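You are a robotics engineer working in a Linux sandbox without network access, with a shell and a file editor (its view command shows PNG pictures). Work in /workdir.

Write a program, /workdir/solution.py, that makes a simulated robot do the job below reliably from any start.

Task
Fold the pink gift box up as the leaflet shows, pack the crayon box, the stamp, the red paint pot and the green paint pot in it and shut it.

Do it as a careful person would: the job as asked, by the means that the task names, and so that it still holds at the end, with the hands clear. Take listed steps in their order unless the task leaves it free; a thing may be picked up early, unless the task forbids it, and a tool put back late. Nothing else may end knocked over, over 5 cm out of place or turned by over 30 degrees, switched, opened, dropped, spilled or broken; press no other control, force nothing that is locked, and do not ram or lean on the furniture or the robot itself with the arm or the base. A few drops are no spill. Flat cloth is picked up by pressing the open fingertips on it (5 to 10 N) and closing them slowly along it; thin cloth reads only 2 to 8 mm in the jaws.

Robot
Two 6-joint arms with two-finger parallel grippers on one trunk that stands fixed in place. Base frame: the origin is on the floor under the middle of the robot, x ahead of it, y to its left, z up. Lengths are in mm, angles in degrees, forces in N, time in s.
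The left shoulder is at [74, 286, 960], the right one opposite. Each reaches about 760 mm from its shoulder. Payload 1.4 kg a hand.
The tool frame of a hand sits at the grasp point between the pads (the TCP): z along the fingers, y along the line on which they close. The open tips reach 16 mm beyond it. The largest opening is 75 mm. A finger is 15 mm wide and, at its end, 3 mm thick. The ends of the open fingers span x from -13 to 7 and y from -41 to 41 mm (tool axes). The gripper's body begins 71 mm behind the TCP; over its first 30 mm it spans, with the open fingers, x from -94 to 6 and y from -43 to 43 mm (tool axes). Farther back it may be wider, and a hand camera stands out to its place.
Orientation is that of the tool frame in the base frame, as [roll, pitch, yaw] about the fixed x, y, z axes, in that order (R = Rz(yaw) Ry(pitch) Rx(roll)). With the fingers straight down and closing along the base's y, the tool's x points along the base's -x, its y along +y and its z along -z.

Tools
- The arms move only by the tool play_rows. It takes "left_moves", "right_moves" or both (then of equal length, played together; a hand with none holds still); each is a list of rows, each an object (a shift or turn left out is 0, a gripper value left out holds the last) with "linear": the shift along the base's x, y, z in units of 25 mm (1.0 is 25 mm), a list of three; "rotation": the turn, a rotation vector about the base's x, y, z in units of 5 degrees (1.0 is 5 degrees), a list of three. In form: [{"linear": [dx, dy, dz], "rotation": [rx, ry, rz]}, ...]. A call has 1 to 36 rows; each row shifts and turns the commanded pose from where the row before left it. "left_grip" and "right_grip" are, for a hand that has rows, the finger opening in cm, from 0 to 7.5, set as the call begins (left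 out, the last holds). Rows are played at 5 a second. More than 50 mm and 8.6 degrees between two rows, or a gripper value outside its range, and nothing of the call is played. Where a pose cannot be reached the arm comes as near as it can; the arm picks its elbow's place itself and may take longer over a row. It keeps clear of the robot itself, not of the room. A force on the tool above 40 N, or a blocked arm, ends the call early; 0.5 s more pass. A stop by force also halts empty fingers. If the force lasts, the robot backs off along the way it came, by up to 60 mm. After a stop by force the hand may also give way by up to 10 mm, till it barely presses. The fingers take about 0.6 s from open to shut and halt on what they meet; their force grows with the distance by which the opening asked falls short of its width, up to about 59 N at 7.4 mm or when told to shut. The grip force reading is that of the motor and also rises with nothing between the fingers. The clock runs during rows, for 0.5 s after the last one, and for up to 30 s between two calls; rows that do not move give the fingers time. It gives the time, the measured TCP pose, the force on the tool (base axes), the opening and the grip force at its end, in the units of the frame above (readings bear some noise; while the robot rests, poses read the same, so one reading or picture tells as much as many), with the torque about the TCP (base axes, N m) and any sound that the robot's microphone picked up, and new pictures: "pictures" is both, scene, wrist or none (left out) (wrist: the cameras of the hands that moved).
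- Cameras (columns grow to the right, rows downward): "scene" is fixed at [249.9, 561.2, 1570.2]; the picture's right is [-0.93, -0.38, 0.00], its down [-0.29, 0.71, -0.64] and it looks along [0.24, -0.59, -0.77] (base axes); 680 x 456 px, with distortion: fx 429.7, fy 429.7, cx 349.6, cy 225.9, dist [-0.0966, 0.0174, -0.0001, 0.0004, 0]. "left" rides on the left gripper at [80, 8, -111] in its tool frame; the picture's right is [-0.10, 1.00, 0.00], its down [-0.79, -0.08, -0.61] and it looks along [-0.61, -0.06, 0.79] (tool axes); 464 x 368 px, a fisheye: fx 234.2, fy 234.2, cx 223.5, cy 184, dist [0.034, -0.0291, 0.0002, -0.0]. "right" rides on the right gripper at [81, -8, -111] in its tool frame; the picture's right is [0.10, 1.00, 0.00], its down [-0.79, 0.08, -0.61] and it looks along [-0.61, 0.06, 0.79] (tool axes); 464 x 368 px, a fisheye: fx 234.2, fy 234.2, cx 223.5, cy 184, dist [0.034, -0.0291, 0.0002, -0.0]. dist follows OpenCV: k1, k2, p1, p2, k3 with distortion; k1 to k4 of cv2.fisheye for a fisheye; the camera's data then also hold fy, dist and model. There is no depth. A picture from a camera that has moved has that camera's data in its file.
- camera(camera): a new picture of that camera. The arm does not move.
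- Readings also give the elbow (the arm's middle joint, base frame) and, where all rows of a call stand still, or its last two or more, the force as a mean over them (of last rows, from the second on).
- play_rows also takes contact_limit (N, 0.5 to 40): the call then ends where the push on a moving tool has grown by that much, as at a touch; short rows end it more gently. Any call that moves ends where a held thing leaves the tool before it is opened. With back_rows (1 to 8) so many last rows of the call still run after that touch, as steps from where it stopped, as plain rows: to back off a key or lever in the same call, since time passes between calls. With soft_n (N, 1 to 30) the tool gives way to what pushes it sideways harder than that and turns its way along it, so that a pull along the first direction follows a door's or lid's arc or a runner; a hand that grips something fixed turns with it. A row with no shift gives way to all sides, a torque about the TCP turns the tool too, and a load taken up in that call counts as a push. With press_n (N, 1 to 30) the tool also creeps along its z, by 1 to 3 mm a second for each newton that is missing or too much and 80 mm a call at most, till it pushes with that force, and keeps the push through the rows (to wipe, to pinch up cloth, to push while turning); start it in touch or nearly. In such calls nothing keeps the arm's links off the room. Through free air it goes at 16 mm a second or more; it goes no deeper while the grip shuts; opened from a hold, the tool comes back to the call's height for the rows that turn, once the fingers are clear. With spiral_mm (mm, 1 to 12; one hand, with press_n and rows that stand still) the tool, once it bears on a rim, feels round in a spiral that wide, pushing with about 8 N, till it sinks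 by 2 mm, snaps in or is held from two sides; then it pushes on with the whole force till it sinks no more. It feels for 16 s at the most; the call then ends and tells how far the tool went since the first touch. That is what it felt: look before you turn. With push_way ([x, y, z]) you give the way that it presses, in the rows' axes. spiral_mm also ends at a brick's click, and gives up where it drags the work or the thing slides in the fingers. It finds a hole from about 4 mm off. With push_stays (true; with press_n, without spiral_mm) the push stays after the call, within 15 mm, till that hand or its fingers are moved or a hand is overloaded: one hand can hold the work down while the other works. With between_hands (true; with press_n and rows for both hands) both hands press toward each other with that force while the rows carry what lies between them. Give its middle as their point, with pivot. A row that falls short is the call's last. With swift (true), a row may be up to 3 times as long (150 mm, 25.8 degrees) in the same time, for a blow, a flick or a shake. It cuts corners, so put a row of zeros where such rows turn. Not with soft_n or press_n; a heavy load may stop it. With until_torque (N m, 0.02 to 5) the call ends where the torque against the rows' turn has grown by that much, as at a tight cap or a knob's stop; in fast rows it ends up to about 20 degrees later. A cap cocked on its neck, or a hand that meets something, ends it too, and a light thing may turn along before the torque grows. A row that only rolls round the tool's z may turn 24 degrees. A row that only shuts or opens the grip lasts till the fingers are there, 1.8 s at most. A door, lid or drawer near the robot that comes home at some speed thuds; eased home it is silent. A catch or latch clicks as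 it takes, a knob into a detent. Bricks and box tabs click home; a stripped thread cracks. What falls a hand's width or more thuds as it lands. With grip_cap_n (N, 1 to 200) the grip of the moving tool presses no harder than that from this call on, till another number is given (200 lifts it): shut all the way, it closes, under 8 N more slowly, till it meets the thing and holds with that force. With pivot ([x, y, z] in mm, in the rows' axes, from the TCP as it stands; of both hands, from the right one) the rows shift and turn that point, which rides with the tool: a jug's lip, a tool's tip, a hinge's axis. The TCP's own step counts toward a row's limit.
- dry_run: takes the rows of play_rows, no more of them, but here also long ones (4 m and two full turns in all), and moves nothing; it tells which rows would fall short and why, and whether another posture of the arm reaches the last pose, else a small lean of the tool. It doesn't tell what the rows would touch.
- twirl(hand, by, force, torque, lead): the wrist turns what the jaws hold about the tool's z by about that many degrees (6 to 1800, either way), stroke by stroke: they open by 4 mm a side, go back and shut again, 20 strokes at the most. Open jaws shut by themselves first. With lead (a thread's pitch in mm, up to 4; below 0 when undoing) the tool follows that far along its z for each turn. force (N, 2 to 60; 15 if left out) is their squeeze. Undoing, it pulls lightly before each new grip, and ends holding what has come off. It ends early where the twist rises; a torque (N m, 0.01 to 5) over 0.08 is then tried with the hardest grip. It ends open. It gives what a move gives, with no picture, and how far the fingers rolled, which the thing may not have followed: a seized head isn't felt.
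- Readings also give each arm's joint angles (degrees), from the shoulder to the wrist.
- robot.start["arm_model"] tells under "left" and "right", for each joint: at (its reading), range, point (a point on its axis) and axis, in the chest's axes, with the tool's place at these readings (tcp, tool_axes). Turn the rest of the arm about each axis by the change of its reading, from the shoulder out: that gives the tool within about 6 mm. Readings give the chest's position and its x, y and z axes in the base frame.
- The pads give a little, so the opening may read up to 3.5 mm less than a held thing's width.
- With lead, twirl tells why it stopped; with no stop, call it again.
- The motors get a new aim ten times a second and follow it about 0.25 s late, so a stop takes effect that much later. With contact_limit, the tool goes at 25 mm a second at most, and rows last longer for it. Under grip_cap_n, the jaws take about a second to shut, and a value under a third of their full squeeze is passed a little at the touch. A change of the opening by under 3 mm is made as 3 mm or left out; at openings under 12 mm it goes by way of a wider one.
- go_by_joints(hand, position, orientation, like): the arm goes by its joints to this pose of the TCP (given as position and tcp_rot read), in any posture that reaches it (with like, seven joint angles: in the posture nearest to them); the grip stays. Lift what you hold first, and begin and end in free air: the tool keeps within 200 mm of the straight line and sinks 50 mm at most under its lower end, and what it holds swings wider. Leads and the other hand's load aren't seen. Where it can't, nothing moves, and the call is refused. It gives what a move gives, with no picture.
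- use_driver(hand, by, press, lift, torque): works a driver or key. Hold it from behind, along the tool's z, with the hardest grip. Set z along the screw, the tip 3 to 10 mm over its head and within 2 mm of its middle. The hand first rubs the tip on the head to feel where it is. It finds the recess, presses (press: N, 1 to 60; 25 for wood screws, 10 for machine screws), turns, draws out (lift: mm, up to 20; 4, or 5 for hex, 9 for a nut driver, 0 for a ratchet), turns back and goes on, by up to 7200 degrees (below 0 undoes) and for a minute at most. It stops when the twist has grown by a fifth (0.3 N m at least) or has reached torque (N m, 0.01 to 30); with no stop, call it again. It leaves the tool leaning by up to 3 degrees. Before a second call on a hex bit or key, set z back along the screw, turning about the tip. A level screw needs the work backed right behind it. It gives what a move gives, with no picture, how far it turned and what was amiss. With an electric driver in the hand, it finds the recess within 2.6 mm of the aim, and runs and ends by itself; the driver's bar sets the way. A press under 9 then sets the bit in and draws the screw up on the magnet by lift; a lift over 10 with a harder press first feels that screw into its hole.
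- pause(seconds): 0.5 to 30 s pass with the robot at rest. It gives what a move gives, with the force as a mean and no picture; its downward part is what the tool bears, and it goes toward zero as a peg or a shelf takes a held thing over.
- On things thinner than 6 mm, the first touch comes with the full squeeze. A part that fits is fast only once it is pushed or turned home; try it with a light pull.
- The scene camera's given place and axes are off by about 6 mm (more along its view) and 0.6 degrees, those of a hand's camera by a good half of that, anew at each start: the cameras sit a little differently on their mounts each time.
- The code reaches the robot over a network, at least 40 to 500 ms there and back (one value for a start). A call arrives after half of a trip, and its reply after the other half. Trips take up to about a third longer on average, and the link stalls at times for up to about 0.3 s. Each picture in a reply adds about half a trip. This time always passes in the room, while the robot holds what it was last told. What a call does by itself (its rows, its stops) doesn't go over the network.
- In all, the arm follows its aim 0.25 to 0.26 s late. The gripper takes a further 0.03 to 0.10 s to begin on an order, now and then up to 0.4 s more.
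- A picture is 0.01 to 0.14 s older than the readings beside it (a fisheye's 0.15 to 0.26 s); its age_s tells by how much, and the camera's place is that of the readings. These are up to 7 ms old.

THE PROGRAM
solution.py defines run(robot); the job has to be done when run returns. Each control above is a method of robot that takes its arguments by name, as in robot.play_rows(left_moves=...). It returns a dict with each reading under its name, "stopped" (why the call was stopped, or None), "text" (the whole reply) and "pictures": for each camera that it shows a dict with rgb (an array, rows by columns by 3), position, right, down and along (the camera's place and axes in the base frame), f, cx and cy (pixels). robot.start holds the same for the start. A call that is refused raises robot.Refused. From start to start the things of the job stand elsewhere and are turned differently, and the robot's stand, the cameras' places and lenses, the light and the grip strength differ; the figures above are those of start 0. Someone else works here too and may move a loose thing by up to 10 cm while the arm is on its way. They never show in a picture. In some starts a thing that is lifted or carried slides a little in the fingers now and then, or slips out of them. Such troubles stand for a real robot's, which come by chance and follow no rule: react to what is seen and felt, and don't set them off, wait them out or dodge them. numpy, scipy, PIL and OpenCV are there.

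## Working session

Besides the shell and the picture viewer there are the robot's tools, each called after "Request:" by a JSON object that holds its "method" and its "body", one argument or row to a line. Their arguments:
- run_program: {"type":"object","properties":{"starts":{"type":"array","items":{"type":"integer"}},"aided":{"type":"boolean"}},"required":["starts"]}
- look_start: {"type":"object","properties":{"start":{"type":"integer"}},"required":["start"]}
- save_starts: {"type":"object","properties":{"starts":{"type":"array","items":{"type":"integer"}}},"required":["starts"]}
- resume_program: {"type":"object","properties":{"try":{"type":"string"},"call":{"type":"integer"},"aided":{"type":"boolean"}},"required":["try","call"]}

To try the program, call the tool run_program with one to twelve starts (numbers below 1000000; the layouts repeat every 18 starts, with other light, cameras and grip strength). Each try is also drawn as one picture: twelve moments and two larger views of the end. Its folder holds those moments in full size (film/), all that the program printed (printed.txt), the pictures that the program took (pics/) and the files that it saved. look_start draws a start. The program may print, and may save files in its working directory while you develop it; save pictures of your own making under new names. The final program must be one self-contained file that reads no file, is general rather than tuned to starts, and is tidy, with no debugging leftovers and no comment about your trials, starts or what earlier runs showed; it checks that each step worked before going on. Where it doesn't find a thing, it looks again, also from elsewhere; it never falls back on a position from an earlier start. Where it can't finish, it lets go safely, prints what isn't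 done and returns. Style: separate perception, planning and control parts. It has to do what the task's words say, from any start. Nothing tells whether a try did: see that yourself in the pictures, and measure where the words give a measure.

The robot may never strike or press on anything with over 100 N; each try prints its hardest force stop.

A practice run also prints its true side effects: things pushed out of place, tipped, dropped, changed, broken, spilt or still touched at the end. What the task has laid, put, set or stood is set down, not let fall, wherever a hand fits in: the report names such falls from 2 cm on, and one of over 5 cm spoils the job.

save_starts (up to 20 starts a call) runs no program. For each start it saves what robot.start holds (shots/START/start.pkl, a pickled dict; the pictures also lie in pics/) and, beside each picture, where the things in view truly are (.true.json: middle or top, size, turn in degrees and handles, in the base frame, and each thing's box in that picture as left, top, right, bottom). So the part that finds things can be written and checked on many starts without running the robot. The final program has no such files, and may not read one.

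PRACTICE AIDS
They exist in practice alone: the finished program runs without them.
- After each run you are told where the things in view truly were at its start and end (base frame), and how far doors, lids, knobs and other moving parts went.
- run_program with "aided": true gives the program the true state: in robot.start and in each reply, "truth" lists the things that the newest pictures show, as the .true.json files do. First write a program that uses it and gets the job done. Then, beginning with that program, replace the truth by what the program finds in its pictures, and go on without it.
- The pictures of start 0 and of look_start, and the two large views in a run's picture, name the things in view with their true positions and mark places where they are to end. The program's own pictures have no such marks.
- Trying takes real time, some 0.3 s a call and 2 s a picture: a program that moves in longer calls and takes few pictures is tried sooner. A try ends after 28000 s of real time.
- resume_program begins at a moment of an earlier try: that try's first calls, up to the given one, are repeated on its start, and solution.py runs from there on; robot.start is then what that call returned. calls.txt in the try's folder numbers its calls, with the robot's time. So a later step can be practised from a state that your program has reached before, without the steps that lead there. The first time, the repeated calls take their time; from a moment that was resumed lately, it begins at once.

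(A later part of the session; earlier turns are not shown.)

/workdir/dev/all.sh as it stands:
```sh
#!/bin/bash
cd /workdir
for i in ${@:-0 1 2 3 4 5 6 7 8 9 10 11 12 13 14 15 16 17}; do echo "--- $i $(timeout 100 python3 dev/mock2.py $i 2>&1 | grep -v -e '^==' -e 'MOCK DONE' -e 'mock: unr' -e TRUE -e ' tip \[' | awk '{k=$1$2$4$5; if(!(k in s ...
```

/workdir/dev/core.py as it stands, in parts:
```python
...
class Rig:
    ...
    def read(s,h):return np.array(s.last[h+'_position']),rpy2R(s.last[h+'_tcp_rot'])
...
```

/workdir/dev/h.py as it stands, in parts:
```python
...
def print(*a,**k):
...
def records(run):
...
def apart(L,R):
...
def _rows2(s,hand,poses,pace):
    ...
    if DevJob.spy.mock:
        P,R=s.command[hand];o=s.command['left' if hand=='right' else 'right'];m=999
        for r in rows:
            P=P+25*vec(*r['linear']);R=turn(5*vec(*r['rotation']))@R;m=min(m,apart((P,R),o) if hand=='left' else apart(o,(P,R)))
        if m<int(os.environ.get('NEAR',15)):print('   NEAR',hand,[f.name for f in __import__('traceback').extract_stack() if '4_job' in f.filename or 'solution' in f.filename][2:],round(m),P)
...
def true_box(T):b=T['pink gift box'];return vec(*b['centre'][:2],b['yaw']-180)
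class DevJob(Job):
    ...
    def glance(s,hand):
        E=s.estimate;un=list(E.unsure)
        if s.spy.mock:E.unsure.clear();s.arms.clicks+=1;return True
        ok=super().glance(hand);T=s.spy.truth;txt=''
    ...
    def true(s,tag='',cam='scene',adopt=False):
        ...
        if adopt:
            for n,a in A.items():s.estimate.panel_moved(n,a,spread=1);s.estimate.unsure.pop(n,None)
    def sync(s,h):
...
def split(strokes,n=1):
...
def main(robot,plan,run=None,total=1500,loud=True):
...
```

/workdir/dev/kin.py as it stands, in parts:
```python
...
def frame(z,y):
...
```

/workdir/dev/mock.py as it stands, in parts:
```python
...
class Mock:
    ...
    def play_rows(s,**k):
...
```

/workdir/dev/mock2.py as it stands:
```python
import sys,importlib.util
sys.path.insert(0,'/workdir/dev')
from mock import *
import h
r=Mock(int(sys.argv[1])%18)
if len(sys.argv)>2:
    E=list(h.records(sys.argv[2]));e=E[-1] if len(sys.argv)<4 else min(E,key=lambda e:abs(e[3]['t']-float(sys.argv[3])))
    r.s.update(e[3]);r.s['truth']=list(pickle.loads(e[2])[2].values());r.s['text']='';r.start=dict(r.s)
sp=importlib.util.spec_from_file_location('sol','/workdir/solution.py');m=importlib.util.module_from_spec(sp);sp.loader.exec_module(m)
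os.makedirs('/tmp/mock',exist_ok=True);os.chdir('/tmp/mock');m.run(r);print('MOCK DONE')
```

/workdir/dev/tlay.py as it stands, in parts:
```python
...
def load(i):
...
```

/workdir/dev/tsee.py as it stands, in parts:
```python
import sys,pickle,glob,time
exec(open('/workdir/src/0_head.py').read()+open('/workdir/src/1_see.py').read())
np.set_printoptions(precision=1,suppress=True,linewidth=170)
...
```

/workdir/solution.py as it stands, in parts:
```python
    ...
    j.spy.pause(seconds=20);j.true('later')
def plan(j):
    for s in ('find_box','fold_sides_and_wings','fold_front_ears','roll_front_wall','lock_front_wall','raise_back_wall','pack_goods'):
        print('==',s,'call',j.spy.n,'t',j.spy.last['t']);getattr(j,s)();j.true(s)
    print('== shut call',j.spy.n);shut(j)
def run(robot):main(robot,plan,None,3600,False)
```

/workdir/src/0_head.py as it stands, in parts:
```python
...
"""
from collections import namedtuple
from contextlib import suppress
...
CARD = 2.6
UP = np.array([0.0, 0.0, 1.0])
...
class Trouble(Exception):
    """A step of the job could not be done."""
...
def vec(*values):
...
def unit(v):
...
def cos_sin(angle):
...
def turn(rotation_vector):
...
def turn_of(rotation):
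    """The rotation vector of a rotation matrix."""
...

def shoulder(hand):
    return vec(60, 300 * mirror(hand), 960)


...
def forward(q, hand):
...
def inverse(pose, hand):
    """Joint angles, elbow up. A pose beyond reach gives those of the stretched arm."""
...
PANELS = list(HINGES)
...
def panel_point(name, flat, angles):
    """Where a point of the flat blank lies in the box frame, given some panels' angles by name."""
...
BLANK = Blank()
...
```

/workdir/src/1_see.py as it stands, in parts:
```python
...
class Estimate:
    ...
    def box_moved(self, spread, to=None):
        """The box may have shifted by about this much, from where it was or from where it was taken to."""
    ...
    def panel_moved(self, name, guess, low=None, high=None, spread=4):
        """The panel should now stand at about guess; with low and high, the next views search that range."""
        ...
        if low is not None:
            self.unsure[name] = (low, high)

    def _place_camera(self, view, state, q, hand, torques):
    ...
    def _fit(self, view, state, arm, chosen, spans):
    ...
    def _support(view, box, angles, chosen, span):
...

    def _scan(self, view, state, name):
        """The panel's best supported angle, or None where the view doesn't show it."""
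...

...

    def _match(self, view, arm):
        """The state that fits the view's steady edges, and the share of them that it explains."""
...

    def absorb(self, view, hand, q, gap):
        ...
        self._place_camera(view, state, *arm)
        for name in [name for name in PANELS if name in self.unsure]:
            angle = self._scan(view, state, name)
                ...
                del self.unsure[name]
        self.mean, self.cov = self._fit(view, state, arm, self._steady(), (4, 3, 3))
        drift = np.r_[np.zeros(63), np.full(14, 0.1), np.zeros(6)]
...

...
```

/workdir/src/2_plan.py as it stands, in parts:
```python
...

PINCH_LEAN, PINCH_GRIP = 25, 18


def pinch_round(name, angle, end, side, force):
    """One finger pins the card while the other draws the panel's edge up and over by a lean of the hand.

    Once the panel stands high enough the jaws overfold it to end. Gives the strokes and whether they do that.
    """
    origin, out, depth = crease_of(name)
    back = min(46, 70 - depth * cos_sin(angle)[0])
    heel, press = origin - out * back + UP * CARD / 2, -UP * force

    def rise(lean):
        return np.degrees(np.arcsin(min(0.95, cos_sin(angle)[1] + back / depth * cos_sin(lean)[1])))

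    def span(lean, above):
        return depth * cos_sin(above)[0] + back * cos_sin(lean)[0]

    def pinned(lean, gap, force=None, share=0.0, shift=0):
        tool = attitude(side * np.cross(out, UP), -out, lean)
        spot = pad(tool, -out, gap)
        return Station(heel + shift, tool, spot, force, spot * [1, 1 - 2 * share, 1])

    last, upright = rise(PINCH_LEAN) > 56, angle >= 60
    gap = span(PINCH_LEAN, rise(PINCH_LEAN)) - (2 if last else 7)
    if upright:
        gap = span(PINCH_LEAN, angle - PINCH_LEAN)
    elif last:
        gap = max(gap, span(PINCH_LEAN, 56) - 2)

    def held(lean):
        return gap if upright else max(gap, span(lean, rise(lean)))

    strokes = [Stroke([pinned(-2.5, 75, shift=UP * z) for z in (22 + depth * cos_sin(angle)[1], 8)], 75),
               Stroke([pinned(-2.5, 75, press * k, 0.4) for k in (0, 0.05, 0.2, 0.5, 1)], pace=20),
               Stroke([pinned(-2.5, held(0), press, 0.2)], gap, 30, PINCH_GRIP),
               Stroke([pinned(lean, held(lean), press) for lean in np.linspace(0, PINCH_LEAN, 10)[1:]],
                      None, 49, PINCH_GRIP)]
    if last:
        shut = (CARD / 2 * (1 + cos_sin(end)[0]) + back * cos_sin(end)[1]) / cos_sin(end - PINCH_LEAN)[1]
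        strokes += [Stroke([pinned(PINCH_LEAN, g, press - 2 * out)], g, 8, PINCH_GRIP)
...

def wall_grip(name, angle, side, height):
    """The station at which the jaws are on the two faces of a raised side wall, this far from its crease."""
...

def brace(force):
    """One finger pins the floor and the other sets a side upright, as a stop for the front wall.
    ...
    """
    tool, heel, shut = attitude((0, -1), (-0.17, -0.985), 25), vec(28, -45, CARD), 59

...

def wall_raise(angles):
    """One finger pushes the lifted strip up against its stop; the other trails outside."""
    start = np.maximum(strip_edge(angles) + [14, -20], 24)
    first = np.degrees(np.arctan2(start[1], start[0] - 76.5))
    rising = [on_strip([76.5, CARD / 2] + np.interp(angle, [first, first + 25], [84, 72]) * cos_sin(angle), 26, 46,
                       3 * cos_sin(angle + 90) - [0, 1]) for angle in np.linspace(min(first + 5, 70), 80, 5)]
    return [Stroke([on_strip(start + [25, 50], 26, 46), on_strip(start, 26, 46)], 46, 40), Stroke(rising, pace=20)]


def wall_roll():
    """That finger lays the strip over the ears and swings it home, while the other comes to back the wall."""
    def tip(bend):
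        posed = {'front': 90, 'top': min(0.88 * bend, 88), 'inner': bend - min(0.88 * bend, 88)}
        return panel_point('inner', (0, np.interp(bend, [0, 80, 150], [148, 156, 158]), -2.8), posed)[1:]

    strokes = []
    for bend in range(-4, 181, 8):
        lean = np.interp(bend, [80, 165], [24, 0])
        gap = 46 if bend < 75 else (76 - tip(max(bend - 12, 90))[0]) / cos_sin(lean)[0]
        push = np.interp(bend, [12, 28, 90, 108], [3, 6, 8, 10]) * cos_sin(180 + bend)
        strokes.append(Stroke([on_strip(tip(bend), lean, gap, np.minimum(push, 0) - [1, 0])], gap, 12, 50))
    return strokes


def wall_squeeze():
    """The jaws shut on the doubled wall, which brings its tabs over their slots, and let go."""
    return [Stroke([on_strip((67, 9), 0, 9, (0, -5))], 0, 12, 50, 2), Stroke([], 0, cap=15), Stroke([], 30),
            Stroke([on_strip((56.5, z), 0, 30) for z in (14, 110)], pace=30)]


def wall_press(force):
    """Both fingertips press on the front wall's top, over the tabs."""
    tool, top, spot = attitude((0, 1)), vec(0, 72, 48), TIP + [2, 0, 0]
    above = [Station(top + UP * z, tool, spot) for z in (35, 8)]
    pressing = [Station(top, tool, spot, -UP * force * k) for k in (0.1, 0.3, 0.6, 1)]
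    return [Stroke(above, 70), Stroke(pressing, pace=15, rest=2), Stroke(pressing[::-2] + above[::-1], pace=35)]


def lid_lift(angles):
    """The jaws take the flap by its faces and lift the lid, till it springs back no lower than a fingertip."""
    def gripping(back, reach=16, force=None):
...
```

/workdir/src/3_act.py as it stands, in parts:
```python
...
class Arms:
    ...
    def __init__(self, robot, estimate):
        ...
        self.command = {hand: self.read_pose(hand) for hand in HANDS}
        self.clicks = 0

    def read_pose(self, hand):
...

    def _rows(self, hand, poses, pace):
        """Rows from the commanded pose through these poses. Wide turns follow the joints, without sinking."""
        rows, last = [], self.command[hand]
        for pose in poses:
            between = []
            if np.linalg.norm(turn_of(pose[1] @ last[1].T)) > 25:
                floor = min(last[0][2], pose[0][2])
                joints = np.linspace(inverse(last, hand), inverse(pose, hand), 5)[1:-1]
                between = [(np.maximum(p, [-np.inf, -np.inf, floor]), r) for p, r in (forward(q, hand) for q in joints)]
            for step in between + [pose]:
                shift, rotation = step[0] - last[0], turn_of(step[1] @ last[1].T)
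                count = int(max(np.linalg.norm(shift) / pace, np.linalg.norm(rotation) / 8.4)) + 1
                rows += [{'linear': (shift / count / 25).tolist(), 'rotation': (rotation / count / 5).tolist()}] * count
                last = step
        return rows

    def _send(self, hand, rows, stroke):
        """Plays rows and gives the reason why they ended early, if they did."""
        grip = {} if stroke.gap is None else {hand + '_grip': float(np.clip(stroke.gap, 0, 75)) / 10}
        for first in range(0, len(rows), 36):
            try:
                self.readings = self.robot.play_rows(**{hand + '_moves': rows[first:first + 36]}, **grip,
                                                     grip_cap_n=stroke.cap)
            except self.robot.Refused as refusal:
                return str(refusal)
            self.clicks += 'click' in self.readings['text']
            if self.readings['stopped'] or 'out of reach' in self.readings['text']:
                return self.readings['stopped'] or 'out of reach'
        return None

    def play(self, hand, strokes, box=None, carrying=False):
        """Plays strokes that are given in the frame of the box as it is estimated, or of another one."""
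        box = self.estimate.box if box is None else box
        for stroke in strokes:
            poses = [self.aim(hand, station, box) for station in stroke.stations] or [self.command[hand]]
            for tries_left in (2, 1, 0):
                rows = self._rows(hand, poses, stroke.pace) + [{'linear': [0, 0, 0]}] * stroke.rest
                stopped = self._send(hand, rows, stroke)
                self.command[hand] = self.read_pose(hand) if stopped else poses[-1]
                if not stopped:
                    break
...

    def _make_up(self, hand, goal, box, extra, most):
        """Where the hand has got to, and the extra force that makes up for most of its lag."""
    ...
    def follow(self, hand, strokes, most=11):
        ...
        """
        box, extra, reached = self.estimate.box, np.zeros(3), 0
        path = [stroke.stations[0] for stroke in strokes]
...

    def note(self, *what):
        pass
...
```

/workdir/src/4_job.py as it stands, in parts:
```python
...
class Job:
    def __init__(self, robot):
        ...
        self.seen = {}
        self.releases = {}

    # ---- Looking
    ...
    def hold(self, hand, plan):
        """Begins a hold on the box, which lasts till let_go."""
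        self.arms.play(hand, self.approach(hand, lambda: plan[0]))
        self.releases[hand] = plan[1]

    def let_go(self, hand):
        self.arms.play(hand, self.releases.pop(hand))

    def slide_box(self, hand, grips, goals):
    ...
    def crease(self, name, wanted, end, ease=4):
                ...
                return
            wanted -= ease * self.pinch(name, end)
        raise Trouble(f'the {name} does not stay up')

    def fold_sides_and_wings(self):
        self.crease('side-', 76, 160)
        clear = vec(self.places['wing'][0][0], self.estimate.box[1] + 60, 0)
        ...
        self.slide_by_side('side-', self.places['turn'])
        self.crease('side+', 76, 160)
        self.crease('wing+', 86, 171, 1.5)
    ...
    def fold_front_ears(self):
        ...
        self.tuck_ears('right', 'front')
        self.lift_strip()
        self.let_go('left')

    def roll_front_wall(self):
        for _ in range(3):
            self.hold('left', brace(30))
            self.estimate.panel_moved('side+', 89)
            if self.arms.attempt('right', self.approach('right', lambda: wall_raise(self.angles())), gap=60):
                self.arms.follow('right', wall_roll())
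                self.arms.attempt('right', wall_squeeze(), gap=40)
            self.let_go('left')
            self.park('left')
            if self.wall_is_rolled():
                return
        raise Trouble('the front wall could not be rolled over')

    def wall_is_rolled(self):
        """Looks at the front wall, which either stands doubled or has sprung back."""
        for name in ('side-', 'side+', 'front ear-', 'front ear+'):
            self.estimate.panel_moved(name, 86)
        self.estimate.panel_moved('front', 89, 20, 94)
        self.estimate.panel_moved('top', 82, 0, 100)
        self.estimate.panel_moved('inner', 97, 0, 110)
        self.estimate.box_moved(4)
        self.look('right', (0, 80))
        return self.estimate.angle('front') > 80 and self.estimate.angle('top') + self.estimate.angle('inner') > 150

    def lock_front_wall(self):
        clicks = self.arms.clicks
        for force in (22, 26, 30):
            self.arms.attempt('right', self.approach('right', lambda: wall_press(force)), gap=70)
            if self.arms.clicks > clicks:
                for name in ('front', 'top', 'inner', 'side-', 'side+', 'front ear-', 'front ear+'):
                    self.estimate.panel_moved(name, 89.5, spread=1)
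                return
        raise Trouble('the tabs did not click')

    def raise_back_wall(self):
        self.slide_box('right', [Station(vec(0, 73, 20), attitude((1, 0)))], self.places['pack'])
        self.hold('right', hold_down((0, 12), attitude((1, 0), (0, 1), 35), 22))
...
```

```bash
cd /workdir; cp -r src dev/src_073; python3 - <<'E'
import re
def sub(f,a,b,n=1):
    s=open(f).read();assert s.count(a)>=1,(f,a);open(f,'w').write(s.replace(a,b,n))
P='src/2_plan.py'
s=open(P).read()
a=s.index('PINCH_LEAN, PINCH_GRIP');b=s.index('def wall_grip')
s=s[:a]+'''PINCH_LEAN, PINCH_GRIP = 25, 18
PINCH_STALL = 138       # the fold beyond which closing jaws would drag the pinning finger along


def pinch_round(name, angle, end, side, force):
    """One finger pins the card while the other draws the panel's edge up and over by a lean of the hand.

    Once the panel stands high enough the jaws overfold it to end; an upright one is also pressed down by leaning
    back. Gives the strokes and whether they overfold it.
    """
    origin, out, depth = crease_of(name)
    back = min(50, 70 - depth * cos_sin(angle)[0])
    heel, press = origin - out * back + UP * CARD / 2, -UP * force

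    def rise(lean):
        return np.degrees(np.arcsin(min(0.95, cos_sin(angle)[1] + back / depth * cos_sin(lean)[1])))

    def span(lean, above):
        return min(depth * cos_sin(above)[0] + back * cos_sin(lean)[0], 75)

    def pinned(lean, gap, force=None, share=0.0, shift=0):
        tool = attitude(side * np.cross(out, UP), -out, lean)
        spot = pad(tool, -out, gap)
        return Station(heel + shift, tool, spot, force, spot * [1, 1 - 2 * share, 1])

    last, upright = rise(PINCH_LEAN) > 56, angle >= 60
    gap = span(PINCH_LEAN, rise(PINCH_LEAN)) - (2 if last else 7)
    if upright:
        gap = span(PINCH_LEAN, angle - PINCH_LEAN)
    elif last:
        gap = max(gap, span(PINCH_LEAN, 56) - 2)

    def held(lean):
        return gap if upright else max(gap, span(lean, rise(lean)))

    strokes = [Stroke([pinned(-2.5, 75, shift=UP * z) for z in (22 + depth * cos_sin(angle)[1], 8)], 75),
               Stroke([pinned(-2.5, 75, press * k, 0.4) for k in (0, 0.05, 0.2, 0.5, 1)], pace=20),
               Stroke([pinned(-2.5, held(0), press, 0.2)], gap, 30, PINCH_GRIP),
               Stroke([pinned(lean, held(lean), press) for lean in np.linspace(0, PINCH_LEAN, 10)[1:]],
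                      None, 49, PINCH_GRIP)]
    if last:
        fold = PINCH_STALL if upright else end
        shut = (CARD / 2 * (1 + cos_sin(fold)[0]) + back * cos_sin(fold)[1]) / cos_sin(fold - PINCH_LEAN)[1]
        strokes += [Stroke([pinned(PINCH_LEAN, g, press - 2 * out)], g, 8, PINCH_GRIP)
                    for g in np.linspace(gap, shut, int(np.ceil((gap - shut) / 13)) + 1)[1:]]
    if upright:
        radius = np.linalg.norm([back, CARD / 2] - shut * cos_sin(PINCH_LEAN) * [1, -1])
        for fold in np.linspace(PINCH_STALL, end, 3)[1:]:
            run, height = radius * cos_sin(fold - 3) + [back, -CARD / 2]
            g, lean = np.hypot(run, height), np.degrees(np.arctan2(height, run))
            strokes.append(Stroke([pinned(lean, g, press, 0.35)], g, 15, PINCH_GRIP, 1))
        strokes.append(Stroke([pinned(PINCH_LEAN, shut, press * 0.8, 0.1)], shut, 25))
    wide = 68 if last else 75
    return strokes + [Stroke([pinned(20, wide, press * 0.6)], wide, 49),
                      Stroke([pinned(15, wide, -3 * UP), pinned(15, wide, shift=12 * UP),
                              pinned(0, wide, shift=75 * UP)], pace=40)], last


def drag(box, shift):
    """The open fingertips press on the flat blank and take it along by this shift. In the base frame."""
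    start, tool = vec(*box[:2], CARD), attitude((0, 1))
    goal, press = start + shift, -12 * UP
    return [Stroke([Station(start + UP * z, tool) for z in (60, 8)], 60),
            Stroke([Station(start, tool, force=press * k) for k in (0, 0.3, 1)], pace=20),
            Stroke([Station(goal, tool, force=press + 4 * unit(shift))], pace=15, rest=1),
            Stroke([Station(goal, tool, force=press * 0.3)] + [Station(goal + UP * z, tool) for z in (10, 80)], 75, 30)]


'''+s[b:]
a=s.index('def wall_raise');b=s.index('def wall_squeeze')
s=s[:a]+'''def wall_raise(angles):
    """One finger pushes the lifted strip up against its stop; the other trails outside."""
    start = np.maximum(strip_edge(angles) + [14, -20], 24)
    first = np.degrees(np.arctan2(start[1], start[0] - 76.5))
    rising = [on_strip([76.5, CARD / 2] + np.interp(angle, [first, first + 25], [84, 72]) * cos_sin(angle), 26, 46,
                       3 * cos_sin(angle + 90) - [0, 1]) for angle in np.linspace(min(first + 5, 70), 80, 5)]
    return [Stroke([on_strip(start + [25, 50], 26, 46), on_strip(start, 26, 46)], 46, 40), Stroke(rising, pace=20)]


def bent_wall_raise(angles):
    """The same for a strip that is bent already. Gives the strokes and the bend that they leave it with."""
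    def touch(front, push=None, clear=0):
        more = 0.4 * (front - angles['front'])
        posed = {'front': front, 'top': min(angles['top'] + more, 88), 'inner': angles['inner'] + more}
        return on_strip(panel_point('inner', (0, 152, -2.8 - clear), posed)[1:], 22, 46,
                        push and push * cos_sin(min(sum(posed.values()) + 65, 250)))

    first, last = angles['front'], 86
    rising = [touch(front, push) for front, push in np.linspace([first, 1], [last, 6], 6)]
    return ([Stroke([touch(first, clear=55), touch(first, clear=12)], 46, 35), Stroke(rising, pace=12)],
            min(angles['top'] + angles['inner'] + 0.8 * (last - first), 140))


def wall_roll(first):
    """That finger lays the strip over the ears and swings it home, while the other comes to back the wall."""
    def tip(bend):
        posed = {'front': 90, 'top': min(0.88 * bend, 88), 'inner': bend - min(0.88 * bend, 88)}
        return panel_point('inner', (0, np.interp(bend, [0, 80, 150], [148, 156, 158]), -2.8), posed)[1:]

    strokes = []
    for bend in np.arange(180, first - 8, -8)[::-1]:
        lean = np.interp(bend, [80, 165], [24, 0])
        gap = 46 if bend < 75 else (76 - tip(max(bend - 12, 90))[0]) / cos_sin(lean)[0]
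        push = np.interp(bend, [12, 28, 90, 108], [3, 6, 8, 10]) * cos_sin(180 + bend)
        down = np.interp(bend, [110, 140], [0, 6])
        strokes.append(Stroke([on_strip(tip(bend), lean, gap, np.minimum(push, [0, -down]) - [1, 0])], gap, 12, 50))
    return strokes


'''+s[b:]
s=s.replace("def brace(force):","def brace(force, shut=61):").replace("tool, heel, shut = attitude((0, -1), (-0.17, -0.985), 25), vec(28, -45, CARD), 59","tool, heel = attitude((0, -1), (-0.17, -0.985), 25), vec(28, -45, CARD)")
open(P,'w').write(s)

A='src/3_act.py'
s=open(A).read()
a=s.index('    def _rows(');b=s.index('    def _make_up')
s=s[:a]+'''    def _rows(self, hand, poses, pace):
        """The pose after each row on the way through these poses. Wide turns follow the joints, without sinking."""
        rows, last = [], self.command[hand]
        for pose in poses:
            between = []
            if np.linalg.norm(turn_of(pose[1] @ last[1].T)) > 25:
                floor = [-np.inf, -np.inf, min(last[0][2], pose[0][2])]
                joints = np.linspace(inverse(last, hand), inverse(pose, hand), 5)[1:-1]
                between = [(np.maximum(p, floor), r) for p, r in (forward(q, hand) for q in joints)]
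            for step in between + [pose]:
                shift, rotation = step[0] - last[0], turn_of(step[1] @ last[1].T)
                count = int(max(np.linalg.norm(shift) / pace, np.linalg.norm(rotation) / 8.4)) + 1
                rows += [(last[0] + shift * k, turn(rotation * k) @ last[1]) for k in np.linspace(0, 1, count + 1)[1:]]
                last = step
        return rows

    def _call(self, hand, rows, stroke):
        """Plays up to 36 rows, keeps track of the commanded poses, and gives the reason for an early end, if any."""
        starts, other = [self.command[hand]] + rows, other_hand(hand)
        moves = [{'linear': ((b[0] - a[0]) / 25).tolist(), 'rotation': (turn_of(b[1] @ a[1].T) / 5).tolist()}
                 for a, b in zip(starts, rows)]
        grip = {} if stroke.gap is None else {hand + '_grip': float(np.clip(stroke.gap, 0, 75)) / 10}
        resting = self.read_pose(other)
        try:
            self.readings = self.robot.play_rows(**{hand + '_moves': moves}, **grip, grip_cap_n=stroke.cap)
        except self.robot.Refused as refusal:
            return str(refusal)
        self.clicks += self.readings['text'].count('click')
        if self.readings['stopped']:
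            self.command = {hand: self.read_pose(hand), other: resting}
            return self.readings['stopped']
        short = re.search(r'out of reach.*?row (\\d+)', self.readings['text'])
        if short:
            pressing = np.linalg.norm(self.readings[hand + '_ft_force']) > 10
            self.command[hand] = starts[int(short[1]) - 1] if pressing else self.read_pose(hand)
            return 'out of reach'
        self.command[hand] = rows[-1]
        return None

    def _send(self, hand, poses, stroke):
        """Goes through commanded poses. A stop slackens the other hand too, so its hold is then taken up again."""
        other = other_hand(hand)
        held = self.command[other]
        rows = self._rows(hand, poses, stroke.pace) + [poses[-1]] * stroke.rest
        for first in range(0, len(rows), 36):
            stopped = self._call(hand, rows[first:first + 36], stroke)
            if stopped:
                if other in self.holds and self.command[other] is not held:
                    self._call(other, self._rows(other, [held], 20)[:36], Stroke([]))
                return stopped
        return None

    def play(self, hand, strokes, box=None, carrying=False):
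        """Plays strokes that are given in the frame of the box as it is estimated, or of another one."""
        box = self.estimate.box if box is None else box
        for stroke in strokes:
            poses = [self.aim(hand, station, box) for station in stroke.stations] or [self.command[hand]]
            for tries_left in (2, 1, 0):
                stopped = self._send(hand, poses, stroke)
                if not stopped:
                    break
                if carrying or 'left the tool' not in stopped or not tries_left:
                    raise Halted(f'the {hand} hand was halted ({stopped})')
                poses = poses[np.argmin([np.linalg.norm(pose[0] - self.command[hand][0]) for pose in poses]):]

    def hold(self, hand, begin, end):
        """Begins a hold, which lasts till let_go plays the strokes that end it."""
        self.play(hand, begin)
        self.holds[hand] = end

    def let_go(self, hand):
        self.play(hand, self.holds.pop(hand, []))

'''+s[b:]
s=s.replace("        self.clicks = 0\n","        self.holds = {}\n        self.clicks = 0\n")
a=s.index('        box, extra, reached = self');b=s.index('    def note')
s=s[:a]+'''        box, extra, reached, stuck = self.estimate.box, np.zeros(3), 0, 0
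        path = [stroke.stations[0] for stroke in strokes]
        while stuck < 7:
            ahead = min(reached + 2, len(path) - 1)
            goal = path[ahead]
            self.play(hand, [strokes[ahead]._replace(stations=[goal._replace(force=goal.force + extra)])])
            if ahead == len(path) - 1:
                return True
            here, extra = self._make_up(hand, goal, box, extra, most)
            gain = np.argmin([np.linalg.norm(station.point - here) for station in path[reached:ahead + 2]])
            reached, stuck = reached + gain, 0 if gain else stuck + 1
            self.note(hand, goal, goal.point - here, extra, reached)
        return False

'''+s[b:]
open(A,'w').write(s)
sub('src/0_head.py',"from collections","import re\nfrom collections")
sub('src/0_head.py',"def shoulder(hand):","def other_hand(hand):\n    return 'right' if hand == 'left' else 'left'\n\n\ndef shoulder(hand):")

S='src/1_see.py'
sub(S,"""            self.unsure[name] = (low, high)
""","""            self.unsure[name,] = np.arange(low, high + 1, 2.0)[:, None]

    def panels_moved(self, names, choices):
        \"\"\"These panels stand at one of these sets of angles, most likely the first. The next views choose.\"\"\"
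        for name, guess in zip(names, choices[0]):
            self.panel_moved(name, guess)
        self.unsure[names] = np.array(choices, float)
""")
s=open(S).read()
a=s.index('    def _scan');b=s.index('    def _match')
s=s[:a]+'''    def _scan(self, view, state, names):
        """The best supported choice of angles for some panels, or None where the view doesn't show them."""
        index = [PANELS.index(name) for name in names]
        angles, guess, best = state[self.ANGLES].copy(), self.mean[self.ANGLES][index], (3.0, None)
        for choice in self.unsure[names]:
            angles[index] = choice
            found, in_sight = self._support(view, state[self.BOX], angles, BLANK.rides_on[:, index].any(1), 3.0)
            score = found - 0.3 * in_sight - abs(choice - guess).max() / 30
            if score > best[0]:
                best = (score, choice)
        return best[1]

    def _steady(self):
        return ~BLANK.rides_on[:, [PANELS.index(name) for names in self.unsure for name in names]].any(1)

'''+s[b:]
a=s.index("        for name in [name for name in PANELS if name in self.unsure]:");b=s.index("        self.mean, self.cov = self._fit(view, state, arm, self._steady(), (4, 3, 3))")
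s=s[:a]+'''        for names in sorted(self.unsure, key=lambda names: PANELS.index(names[0])):
            choice = self._scan(view, state, names)
            if choice is not None:
                del self.unsure[names]
                for name, angle in zip(names, choice):
                    state[63 + PANELS.index(name)] = angle
                    self.panel_moved(name, angle)
'''+s[b:]
open(S,'w').write(s)

J='src/4_job.py'
sub(J,"        self.releases = {}\n","")
sub(J,'''        """Begins a hold on the box, which lasts till let_go."""
        self.arms.play(hand, self.approach(hand, lambda: plan[0]))
        self.releases[hand] = plan[1]

    def let_go(self, hand):
        self.arms.play(hand, self.releases.pop(hand))
''','''        self.arms.hold(hand, self.approach(hand, lambda: plan[0]), plan[1])

    def clear_of_trunk(self):
        """Drags a blank that lies too near for the hand to get at its near side."""
        for _ in range(3):
            box = self.estimate.box
            if box[0] > 385:
                return
            shift = vec(410 - box[0], 0, 0)
            self.arms.attempt('left', drag(box, shift), BASE_FRAME, 75)
            self.estimate.box_moved(15, box + shift)
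            self.look('left')
''')
s=open(J).read().replace('self.let_go(','self.arms.let_go(')
s=s.replace('''            wanted -= ease * self.pinch(name, end)
''','''            if self.pinch(name, end):
                wanted, end = wanted - ease, min(end + 5, 177)
''')
s=s.replace("self.crease('side-', 76, 160)","self.clear_of_trunk()\n        self.crease('side-', 87, 161, 2)").replace("self.crease('side+', 76, 160)","self.crease('side+', 87, 161, 2)")
a=s.index("        self.lift_strip()\n");b=s.index('    def raise_back_wall')
s=s[:a]+'''        self.lift_strip()

    def roll_front_wall(self):
        for _ in range(3):
            angles = self.angles()
            strokes, bend = (wall_raise(angles), 4) if angles['top'] + angles['inner'] < 30 else bent_wall_raise(angles)
            try:
                self.arms.play('right', strokes)
                if not self.arms.follow('right', wall_roll(bend)):
                    raise Halted('the strip jams')
                self.arms.play('right', wall_squeeze())
            except Halted:
                self.arms.withdraw('right', 50)
            if self.wall_is_rolled():
                return
        raise Trouble('the front wall could not be rolled over')

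    def wall_is_rolled(self):
        """Looks at the front wall, which either stands doubled or has sprung back."""
        sprung = [(front, top, inner) for front in range(32, 60, 4) for top in (8, 28, 44) for inner in range(2, 70, 12)]
        self.estimate.panels_moved(('front', 'top', 'inner'), [(89, 84, 95), (86, 78, 101)] + sprung)
        for name in ('side-', 'side+', 'front ear-', 'front ear+'):
            self.estimate.panel_moved(name, self.estimate.angle(name))
        self.estimate.box_moved(3)
        self.look('right', (0, 120))
        return self.estimate.angle('front') > 75

    def lock_front_wall(self):
        """Presses the wall till both its tabs have clicked into the floor."""
        self.arms.let_go('left')
        self.park('left')
        for force in (22, 26, 30):
            self.arms.attempt('right', self.approach('right', lambda: wall_press(force)), gap=70)
            if self.arms.clicks >= 2:
                break
        for name in ('front', 'top', 'inner', 'side-', 'side+', 'front ear-', 'front ear+'):
            self.estimate.panel_moved(name, 89.5, spread=1)

'''+s[b:]
open(J,'w').write(s)

H='dev/h.py'
sub(H,"un=list(E.unsure)","un=[n for k in E.unsure for n in k]")
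sub(H,"s.estimate.unsure.pop(n,None)","s.estimate.unsure.pop((n,),None)")
sub(H,"""        P,R=s.command[hand];o=s.command['left' if hand=='right' else 'right'];m=999
        for r in rows:
            P=P+25*vec(*r['linear']);R=turn(5*vec(*r['rotation']))@R;m=min(m,apart((P,R),o) if hand=='left' else apart(o,(P,R)))""","""        o=s.command['left' if hand=='right' else 'right'];m=999
        for P,R in rows:m=min(m,apart((P,R),o) if hand=='left' else apart(o,(P,R)))""")
sub(H,"s.arms.clicks+=1;return True","s.arms.clicks+=1;return True")
E
grep -n "left_ft_force\|stopped" dev/mock.py | head; grep -n "heard" -r runs/062*/printed.txt | head -3; python3 - <<'E'
import sys;sys.path.insert(0,'/workdir/dev')
from h import *
for k,a,b,L in records('073_start14'):
    if 'click' in L['text']:print([l for l in L['text'].split('\n') if 'click' in l]);break
print(pickle.load(open('/workdir/shots/0/start.pkl','rb')).keys())
E
```

```text
20:   >> 34 heard: click, click
['heard: click, click']
dict_keys(['stopped', 'text', 't', 'left_position', 'left_tcp_rot', 'left_ft_force', 'left_torque', 'left_finger_gap', 'left_gripper_force', 'left_joint angles', 'left_elbow', 'right_position', 'right_tcp_rot', 'right_ft_force', 'right_torque', 'right_finger_gap', 'right_gripper_force', 'right_joint angles', 'right_elbow', 'chest position', 'chest axes', 'pictures', 'arm_model'])
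```

```bash
cd /workdir; python3 - <<'E'
s=open('solution.py').read()
s=s[:s.index('def plan(j):')]+'''def plan(j):
    b=true_box(j.spy.truth);var=int(b[0])%2;print('!! variant',var,b)
    for s in ('find_box','fold_sides_and_wings','fold_front_ears','roll_front_wall','lock_front_wall','raise_back_wall','pack_goods'):
        print('==',s,'call',j.spy.n,'t',j.spy.last['t'])
        if s=='roll_front_wall':
            j.watch=('right',3)
            if var:j.arms.let_go('left');j.hold('left',brace(30));j.estimate.panel_moved('side+',89)
        getattr(j,s)();j.watch=None;j.true(s)
    print('== shut call',j.spy.n);shut(j)
def run(robot):main(robot,plan,None,3600,False)
'''
open('solution.py','w').write(s)
E
time dev/all.sh
```

```text
--- 0 !! variant 0 [468. 160. -21.]
f0 35.55
calls 378 t 515.8999999999994 real 4 cpu 4
--- 1 !! variant 0 [430. 256. -19.]
f0 35.55
calls 374 t 507.29999999999933 real 4 cpu 4
--- 2 !! variant 1 [ 439.  268. -332.]
f0 35.55
calls 380 t 513.2999999999995 real 4 cpu 4
--- 3 !! variant 1 [ 393.  248. -333.]
f0 35.55
calls 380 t 512.6999999999995 real 4 cpu 4
--- 4 !! variant 1 [ 477.  191. -336.]
f0 35.55
calls 378 t 509.8999999999994 real 4 cpu 4
--- 5 !! variant 0 [ 498.  237. -351.]
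f0 35.55
calls 378 t 517.4999999999994 real 4 cpu 4
--- 6 !! variant 1 [ 399.  164. -328.]
f0 35.55
calls 380 t 514.6999999999994 real 4 cpu 4
--- 7 !! variant 0 [362. 237. -13.]
f0 35.55
calls 378 t 516.8999999999994 real 4 cpu 4
--- 8 !! variant 0 [414. 241.  -1.]
f0 35.55
calls 374 t 510.6999999999993 real 4 cpu 4
--- 9 !! variant 0 [484. 127.  -8.]
   MARGIN left 1.4 [-50.2   0.    2.6] [ 26.7  72.1  44.9  86.6  81.7 -71.7]
   MARGIN left 1.0 [-36.5   0.    2.6] [ 26.8  70.8  45.9  87.   81.6 -71.6]
f0 35.55
calls 372 t 499.6999999999994 real 4 cpu 4
--- 10 !! variant 0 [ 440.  271. -341.]
f0 35.55
calls 374 t 510.09999999999934 real 4 cpu 4
--- 11 !! variant 1 [ 401.  124. -359.]
f0 35.55
calls 380 t 515.4999999999995 real 4 cpu 4
--- 12 !! variant 0 [440. 128. -34.]
f0 35.55
calls 374 t 508.6999999999994 real 4 cpu 4
--- 13 !! variant 1 [461. 213.  -5.]
f0 35.55
calls 384 t 530.0999999999995 real 4 cpu 4
--- 14 !! variant 1 [ 497.  198. -340.]
   MARGIN left 1.0 [-50.2   0.    2.6] [ 15.9  75.5  38.2  87.   75.7 -56.7]
   MARGIN left 0.5 [-36.5   0.    2.6] [ 16.   74.4  38.7  87.5  75.6 -56.7]
   MARGIN right -1.9 [  0.  -33.   69.6] [47.8 74.1 22.1 83.9 90.  47.8]
f0 35.55
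calls 382 t 516.6999999999995 real 4 cpu 4
--- 15 !! variant 0 [438. 107. -22.]
f0 35.55
calls 378 t 513.4999999999993 real 4 cpu 4
--- 16 !! variant 1 [441. 211. -26.]
f0 35.55
calls 380 t 518.0999999999995 real 4 cpu 4
--- 17 !! variant 0 [356. 318.   0.]
f0 35.55
calls 378 t 520.0999999999993 real 4 cpu 4
real	1m12.404s
user	1m11.433s
sys	0m4.692s
```

Request:
{"method": "run_program", "body": {
  "starts": [0,2,3,4,7,9,10,11,12,14,15,17],
  "aided": true
}}

```text
start 0: the program ran to its end; ended at 550 s after 425 calls; force stops 0; side effects: gift box is still touched; gift box roll is still touched; picture: runs/074_start0/film.png
truly, at the start (base frame, mm): pink gift box middle [468.0, 160.0, 741.0], turned 159.0 degrees; crayon box middle [592.0, -303.0, 757.0], turned -87.0 degrees; pink gift box inside top [468.0, 158.0, 743.0], turned 159.0 degrees; stamp middle [427.0, -302.0, 758.0], turned -96.0 degrees; red paint pot middle [510.0, -264.0, 763.0], turned -110.0 degrees; green paint pot middle [510.0, -340.0, 763.0], turned -70.0 degrees; pink gift box right lid wing middle [305.0, 13.0, 741.0], turned to 0.0 degrees (shut 90.0, open 0.0); pink gift box right back ear middle [331.0, 107.0, 741.0], turned to 0.0 degrees (shut 90.0, open 0.0); pink gift box lid middle [398.0, -21.0, 741.0], turned to 0.0 degrees (shut 90.0, open 0.0); pink gift box back wall middle [432.0, 67.0, 741.0], turned to -0.0 degrees (shut 90.0, open 0.0); pink gift box lid flap middle [366.0, -104.0, 741.0], turned to 0.0 degrees (shut 90.0, open 0.0); pink gift box right side middle [367.0, 199.0, 741.0], turned to 0.0 degrees (shut 90.0, open 0.0); pink gift box left lid wing middle [490.0, -59.0, 741.0], turned to 0.0 degrees (shut 90.0, open 0.0);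 pink gift box left back ear middle [534.0, 28.0, 741.0], turned to 0.0 degrees (shut 90.0, open 0.0); pink gift box right front ear middle [404.0, 294.0, 741.0], turned to -0.0 degrees (shut 90.0, open 0.0); pink gift box left side middle [570.0, 120.0, 741.0], turned to 0.0 degrees (shut 90.0, open 0.0)
truly, at the end (base frame, mm): pink gift box middle [362.0, 47.0, 741.0], turned 1.0 degrees; crayon box middle [592.0, -303.0, 757.0], turned -87.0 degrees; pink gift box inside top [362.0, 49.0, 743.0], turned 1.0 degrees; red paint pot middle [510.0, -264.0, 763.0], turned -110.0 degrees; green paint pot middle [510.0, -340.0, 763.0], turned -70.0 degrees; pink gift box inner wall middle [363.0, -22.0, 765.0], turned to 91.3 degrees (shut 90.0, open 0.0); pink gift box front wall middle [363.0, -30.0, 764.0], turned to 89.3 degrees (shut 90.0, open 0.0); pink gift box wall top middle [363.0, -26.0, 787.0], turned to 87.8 degrees (shut 90.0, open 0.0); pink gift box left front ear middle [305.0, -27.0, 764.0], turned to 89.6 degrees (shut 90.0, open 0.0); pink gift box right side middle [448.0, 49.0, 764.0], turned to 89.5 degrees (shut 90.0, open 0.0); pink gift box right back ear middle [421.0, 122.0, 764.0], turned to 88.7 degrees (shut 90.0, open 0.0); pink gift box left side middle [275.0, 46.0, 764.0], turned to 89.1 degrees (shut 90.0, open 0.0); pink gift box back wall middle [360.0, 147.0, 741.0], turned to -0.0 degrees (shut 90.0, open 0.0); pink gift box right lid wing middle [442.0, 245.0, 759.0], turned to 83.8 degrees (shut 90.0, open 0.0); pink gift box left back ear middle [272.0, 144.0, 764.0], turned to -1.1 degrees (shut 90.0, open 0.0); pink gift box lid middle [358.0, 241.0, 742.0], turned to 0.0 degrees (shut 90.0, open 0.0)
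truly, parts that move: pink gift box right lid wing turns from 90 (shut) to 0 (open) degrees: 0 at the start, 0 to 166.9 on the way, 83.8 at the end; pink gift box right back ear turns from 90 (shut) to 0 (open) degrees: 0 at the start, -7.1 to 160.5 on the way, 88.7 at the end; pink gift box lid turns from 90 (shut) to 0 (open) degrees: 0 at the start, -0.1 to 0.2 on the way, 0 at the end; pink gift box back wall turns from 90 (shut) to 0 (open) degrees: -0 at the start, -0.4 to 0.3 on the way, -0 at the end; pink gift box lid flap turns from 90 (shut) to 0 (open) degrees: 0 at the start, 0 to 84.7 on the way, 39.8 at the end; pink gift box right side turns from 90 (shut) to 0 (open) degrees: 0 at the start, 0 to 137.9 on the way, 89.5 at the end; pink gift box left lid wing turns from 90 (shut) to 0 (open) degrees: 0 at the start, 0 to 168.2 on the way, 84.5 at the end; pink gift box left back ear turns from 90 (shut) to 0 (open) degrees: 0 at the start, -8.8 to 0.4 on the way, -1.1 at the end
!! variant 0 [468. 160. -21.]
TROUBLE the back ear- does not stay in
calls 425 t 549.7 real 1103 cpu 16

start 2: the program ran to its end; ended at 416 s after 280 calls; force stops 0; side effects: gift box is still touched; picture: runs/074_start2/film.png
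truly, at the start (base frame, mm): pink gift box middle [439.0, 268.0, 741.0], turned -152.0 degrees; crayon box middle [516.0, -230.0, 757.0], turned -100.0 degrees; pink gift box inside top [439.0, 266.0, 743.0], turned -152.0 degrees; stamp middle [355.0, -194.0, 758.0], turned -109.0 degrees; red paint pot middle [444.0, -175.0, 763.0], turned -123.0 degrees; green paint pot middle [427.0, -249.0, 763.0], turned -83.0 degrees; pink gift box right side middle [343.0, 216.0, 741.0], turned to 0.0 degrees (shut 90.0, open 0.0); pink gift box right back ear middle [390.0, 129.0, 741.0], turned to 0.0 degrees (shut 90.0, open 0.0); goods board middle [433.0, -211.0, 744.0], turned -103.0 degrees; pink gift box back wall middle [486.0, 180.0, 741.0], turned to -0.0 degrees (shut 90.0, open 0.0); pink gift box right lid wing middle [444.0, 48.0, 741.0], turned to 0.0 degrees (shut 90.0, open 0.0); pink gift box right front ear middle [294.0, 306.0, 741.0], turned to -0.0 degrees (shut 90.0, open 0.0); pink gift box lid middle [530.0, 98.0, 741.0], turned to 0.0 degrees (shut 90.0, open 0.0); pink gift box front wall middle [392.0, 355.0, 741.0], turned to -0.0 degrees (shut 90.0, open 0.0); pink gift box wall top middle [379.0, 378.0, 741.0], turned to -0.0 degrees (shut 90.0, open 0.0); pink gift box inner wall middle [367.0, 400.0, 741.0], turned to 0.0 degrees (shut 90.0, open 0.0)
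truly, at the end (base frame, mm): pink gift box middle [350.0, 134.0, 741.0], turned -1.0 degrees; crayon box middle [516.0, -230.0, 757.0], turned -100.0 degrees; pink gift box inside top [350.0, 136.0, 743.0], turned -1.0 degrees; stamp middle [355.0, -194.0, 758.0], turned -109.0 degrees; red paint pot middle [444.0, -175.0, 763.0], turned -123.0 degrees; green paint pot middle [427.0, -249.0, 763.0], turned -83.0 degrees; pink gift box back wall middle [351.0, 233.0, 742.0], turned to 0.0 degrees (shut 90.0, open 0.0); pink gift box right front ear middle [410.0, 59.0, 767.0], turned to 88.5 degrees (shut 90.0, open 0.0); pink gift box right side middle [439.0, 133.0, 764.0], turned to 82.8 degrees (shut 90.0, open 0.0); pink gift box left side middle [260.0, 135.0, 764.0], turned to 81.7 degrees (shut 90.0, open 0.0); pink gift box right back ear middle [441.0, 232.0, 764.0], turned to -2.2 degrees (shut 90.0, open 0.0); pink gift box left back ear middle [261.0, 234.0, 764.0], turned to -1.3 degrees (shut 90.0, open 0.0); pink gift box wall top middle [349.0, 9.0, 742.0], turned to 0.3 degrees (shut 90.0, open 0.0); pink gift box front wall middle [349.0, 35.0, 741.0], turned to -0.0 degrees (shut 90.0, open 0.0); pink gift box inner wall middle [349.0, -16.0, 744.0], turned to 6.3 degrees (shut 90.0, open 0.0); pink gift box lid middle [352.0, 327.0, 742.0], turned to -0.0 degrees (shut 90.0, open 0.0)
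truly, parts that move: pink gift box right side turns from 90 (shut) to 0 (open) degrees: 0 at the start, 0 to 141.8 on the way, 82.8 at the end; pink gift box right back ear turns from 90 (shut) to 0 (open) degrees: 0 at the start, -16.2 to 1 on the way, -2.2 at the end; pink gift box back wall turns from 90 (shut) to 0 (open) degrees: -0 at the start, -0.1 to -0 on the way, 0 at the end; pink gift box right lid wing turns from 90 (shut) to 0 (open) degrees: 0 at the start, 0 to 167.3 on the way, 87 at the end; pink gift box right front ear turns from 90 (shut) to 0 (open) degrees: -0 at the start, -16.2 to 162.6 on the way, 88.5 at the end; pink gift box lid turns from 90 (shut) to 0 (open) degrees: 0 at the start, 0 to 0.1 on the way, -0 at the end; pink gift box front wall turns from 90 (shut) to 0 (open) degrees: -0 at the start, -0 to 0.2 on the way, -0 at the end; pink gift box wall top turns from 90 (shut) to 0 (open) degrees: -0 at the start, -0 to 14.5 on the way, 0.3 at the end
!! variant 1 [ 439.  268. -332.]
TROUBLE the front ear- does not stay in
calls 280 t 416.0 real 808 cpu 12

start 3: the program ran to its end; ended at 345 s after 243 calls; force stops 2, the hardest at 40 N; side effects: none; picture: runs/074_start3/film.png
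truly, at the start (base frame, mm): pink gift box middle [393.0, 248.0, 741.0], turned -153.0 degrees; crayon box middle [533.0, -165.0, 757.0], turned -59.0 degrees; pink gift box inside top [394.0, 246.0, 743.0], turned -153.0 degrees; stamp middle [386.0, -241.0, 758.0], turned -68.0 degrees; red paint pot middle [442.0, -169.0, 763.0], turned -82.0 degrees; green paint pot middle [478.0, -237.0, 763.0], turned -42.0 degrees; pink gift box right back ear middle [341.0, 110.0, 741.0], turned to 0.0 degrees (shut 90.0, open 0.0); pink gift box right side middle [296.0, 198.0, 741.0], turned to 0.0 degrees (shut 90.0, open 0.0); goods board middle [457.0, -204.0, 744.0], turned -62.0 degrees; pink gift box right lid wing middle [395.0, 28.0, 741.0], turned to 0.0 degrees (shut 90.0, open 0.0); pink gift box back wall middle [439.0, 160.0, 741.0], turned to -0.0 degrees (shut 90.0, open 0.0); pink gift box right front ear middle [250.0, 289.0, 741.0], turned to -0.0 degrees (shut 90.0, open 0.0); pink gift box lid middle [482.0, 76.0, 741.0], turned to 0.0 degrees (shut 90.0, open 0.0); pink gift box front wall middle [348.0, 336.0, 741.0], turned to -0.0 degrees (shut 90.0, open 0.0); pink gift box lid flap middle [522.0, -4.0, 741.0], turned to 0.0 degrees (shut 90.0, open 0.0); pink gift box wall top middle [336.0, 359.0, 741.0], turned to -0.0 degrees (shut 90.0, open 0.0)
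truly, at the end (base frame, mm): pink gift box middle [381.0, 209.0, 742.0], turned -3.0 degrees; crayon box middle [533.0, -165.0, 757.0], turned -59.0 degrees; pink gift box inside top [381.0, 211.0, 743.0], turned -3.0 degrees; stamp middle [386.0, -241.0, 758.0], turned -68.0 degrees; red paint pot middle [442.0, -169.0, 763.0], turned -82.0 degrees; green paint pot middle [478.0, -237.0, 763.0], turned -42.0 degrees; pink gift box left side middle [291.0, 214.0, 764.0], turned to 80.9 degrees (shut 90.0, open 0.0); pink gift box left back ear middle [296.0, 313.0, 764.0], turned to -0.8 degrees (shut 90.0, open 0.0); pink gift box left front ear middle [285.0, 113.0, 764.0], turned to -0.8 degrees (shut 90.0, open 0.0); pink gift box front wall middle [375.0, 110.0, 742.0], turned to 0.1 degrees (shut 90.0, open 0.0); pink gift box back wall middle [387.0, 308.0, 742.0], turned to 0.0 degrees (shut 90.0, open 0.0); pink gift box wall top middle [374.0, 84.0, 742.0], turned to -0.0 degrees (shut 90.0, open 0.0); pink gift box right side middle [471.0, 204.0, 764.0], turned to 81.2 degrees (shut 90.0, open 0.0); pink gift box inner wall middle [372.0, 59.0, 742.0], turned to -0.0 degrees (shut 90.0, open 0.0); pink gift box right back ear middle [477.0, 303.0, 764.0], turned to -1.3 degrees (shut 90.0, open 0.0); pink gift box right front ear middle [466.0, 102.0, 764.0], turned to -1.3 degrees (shut 90.0, open 0.0)
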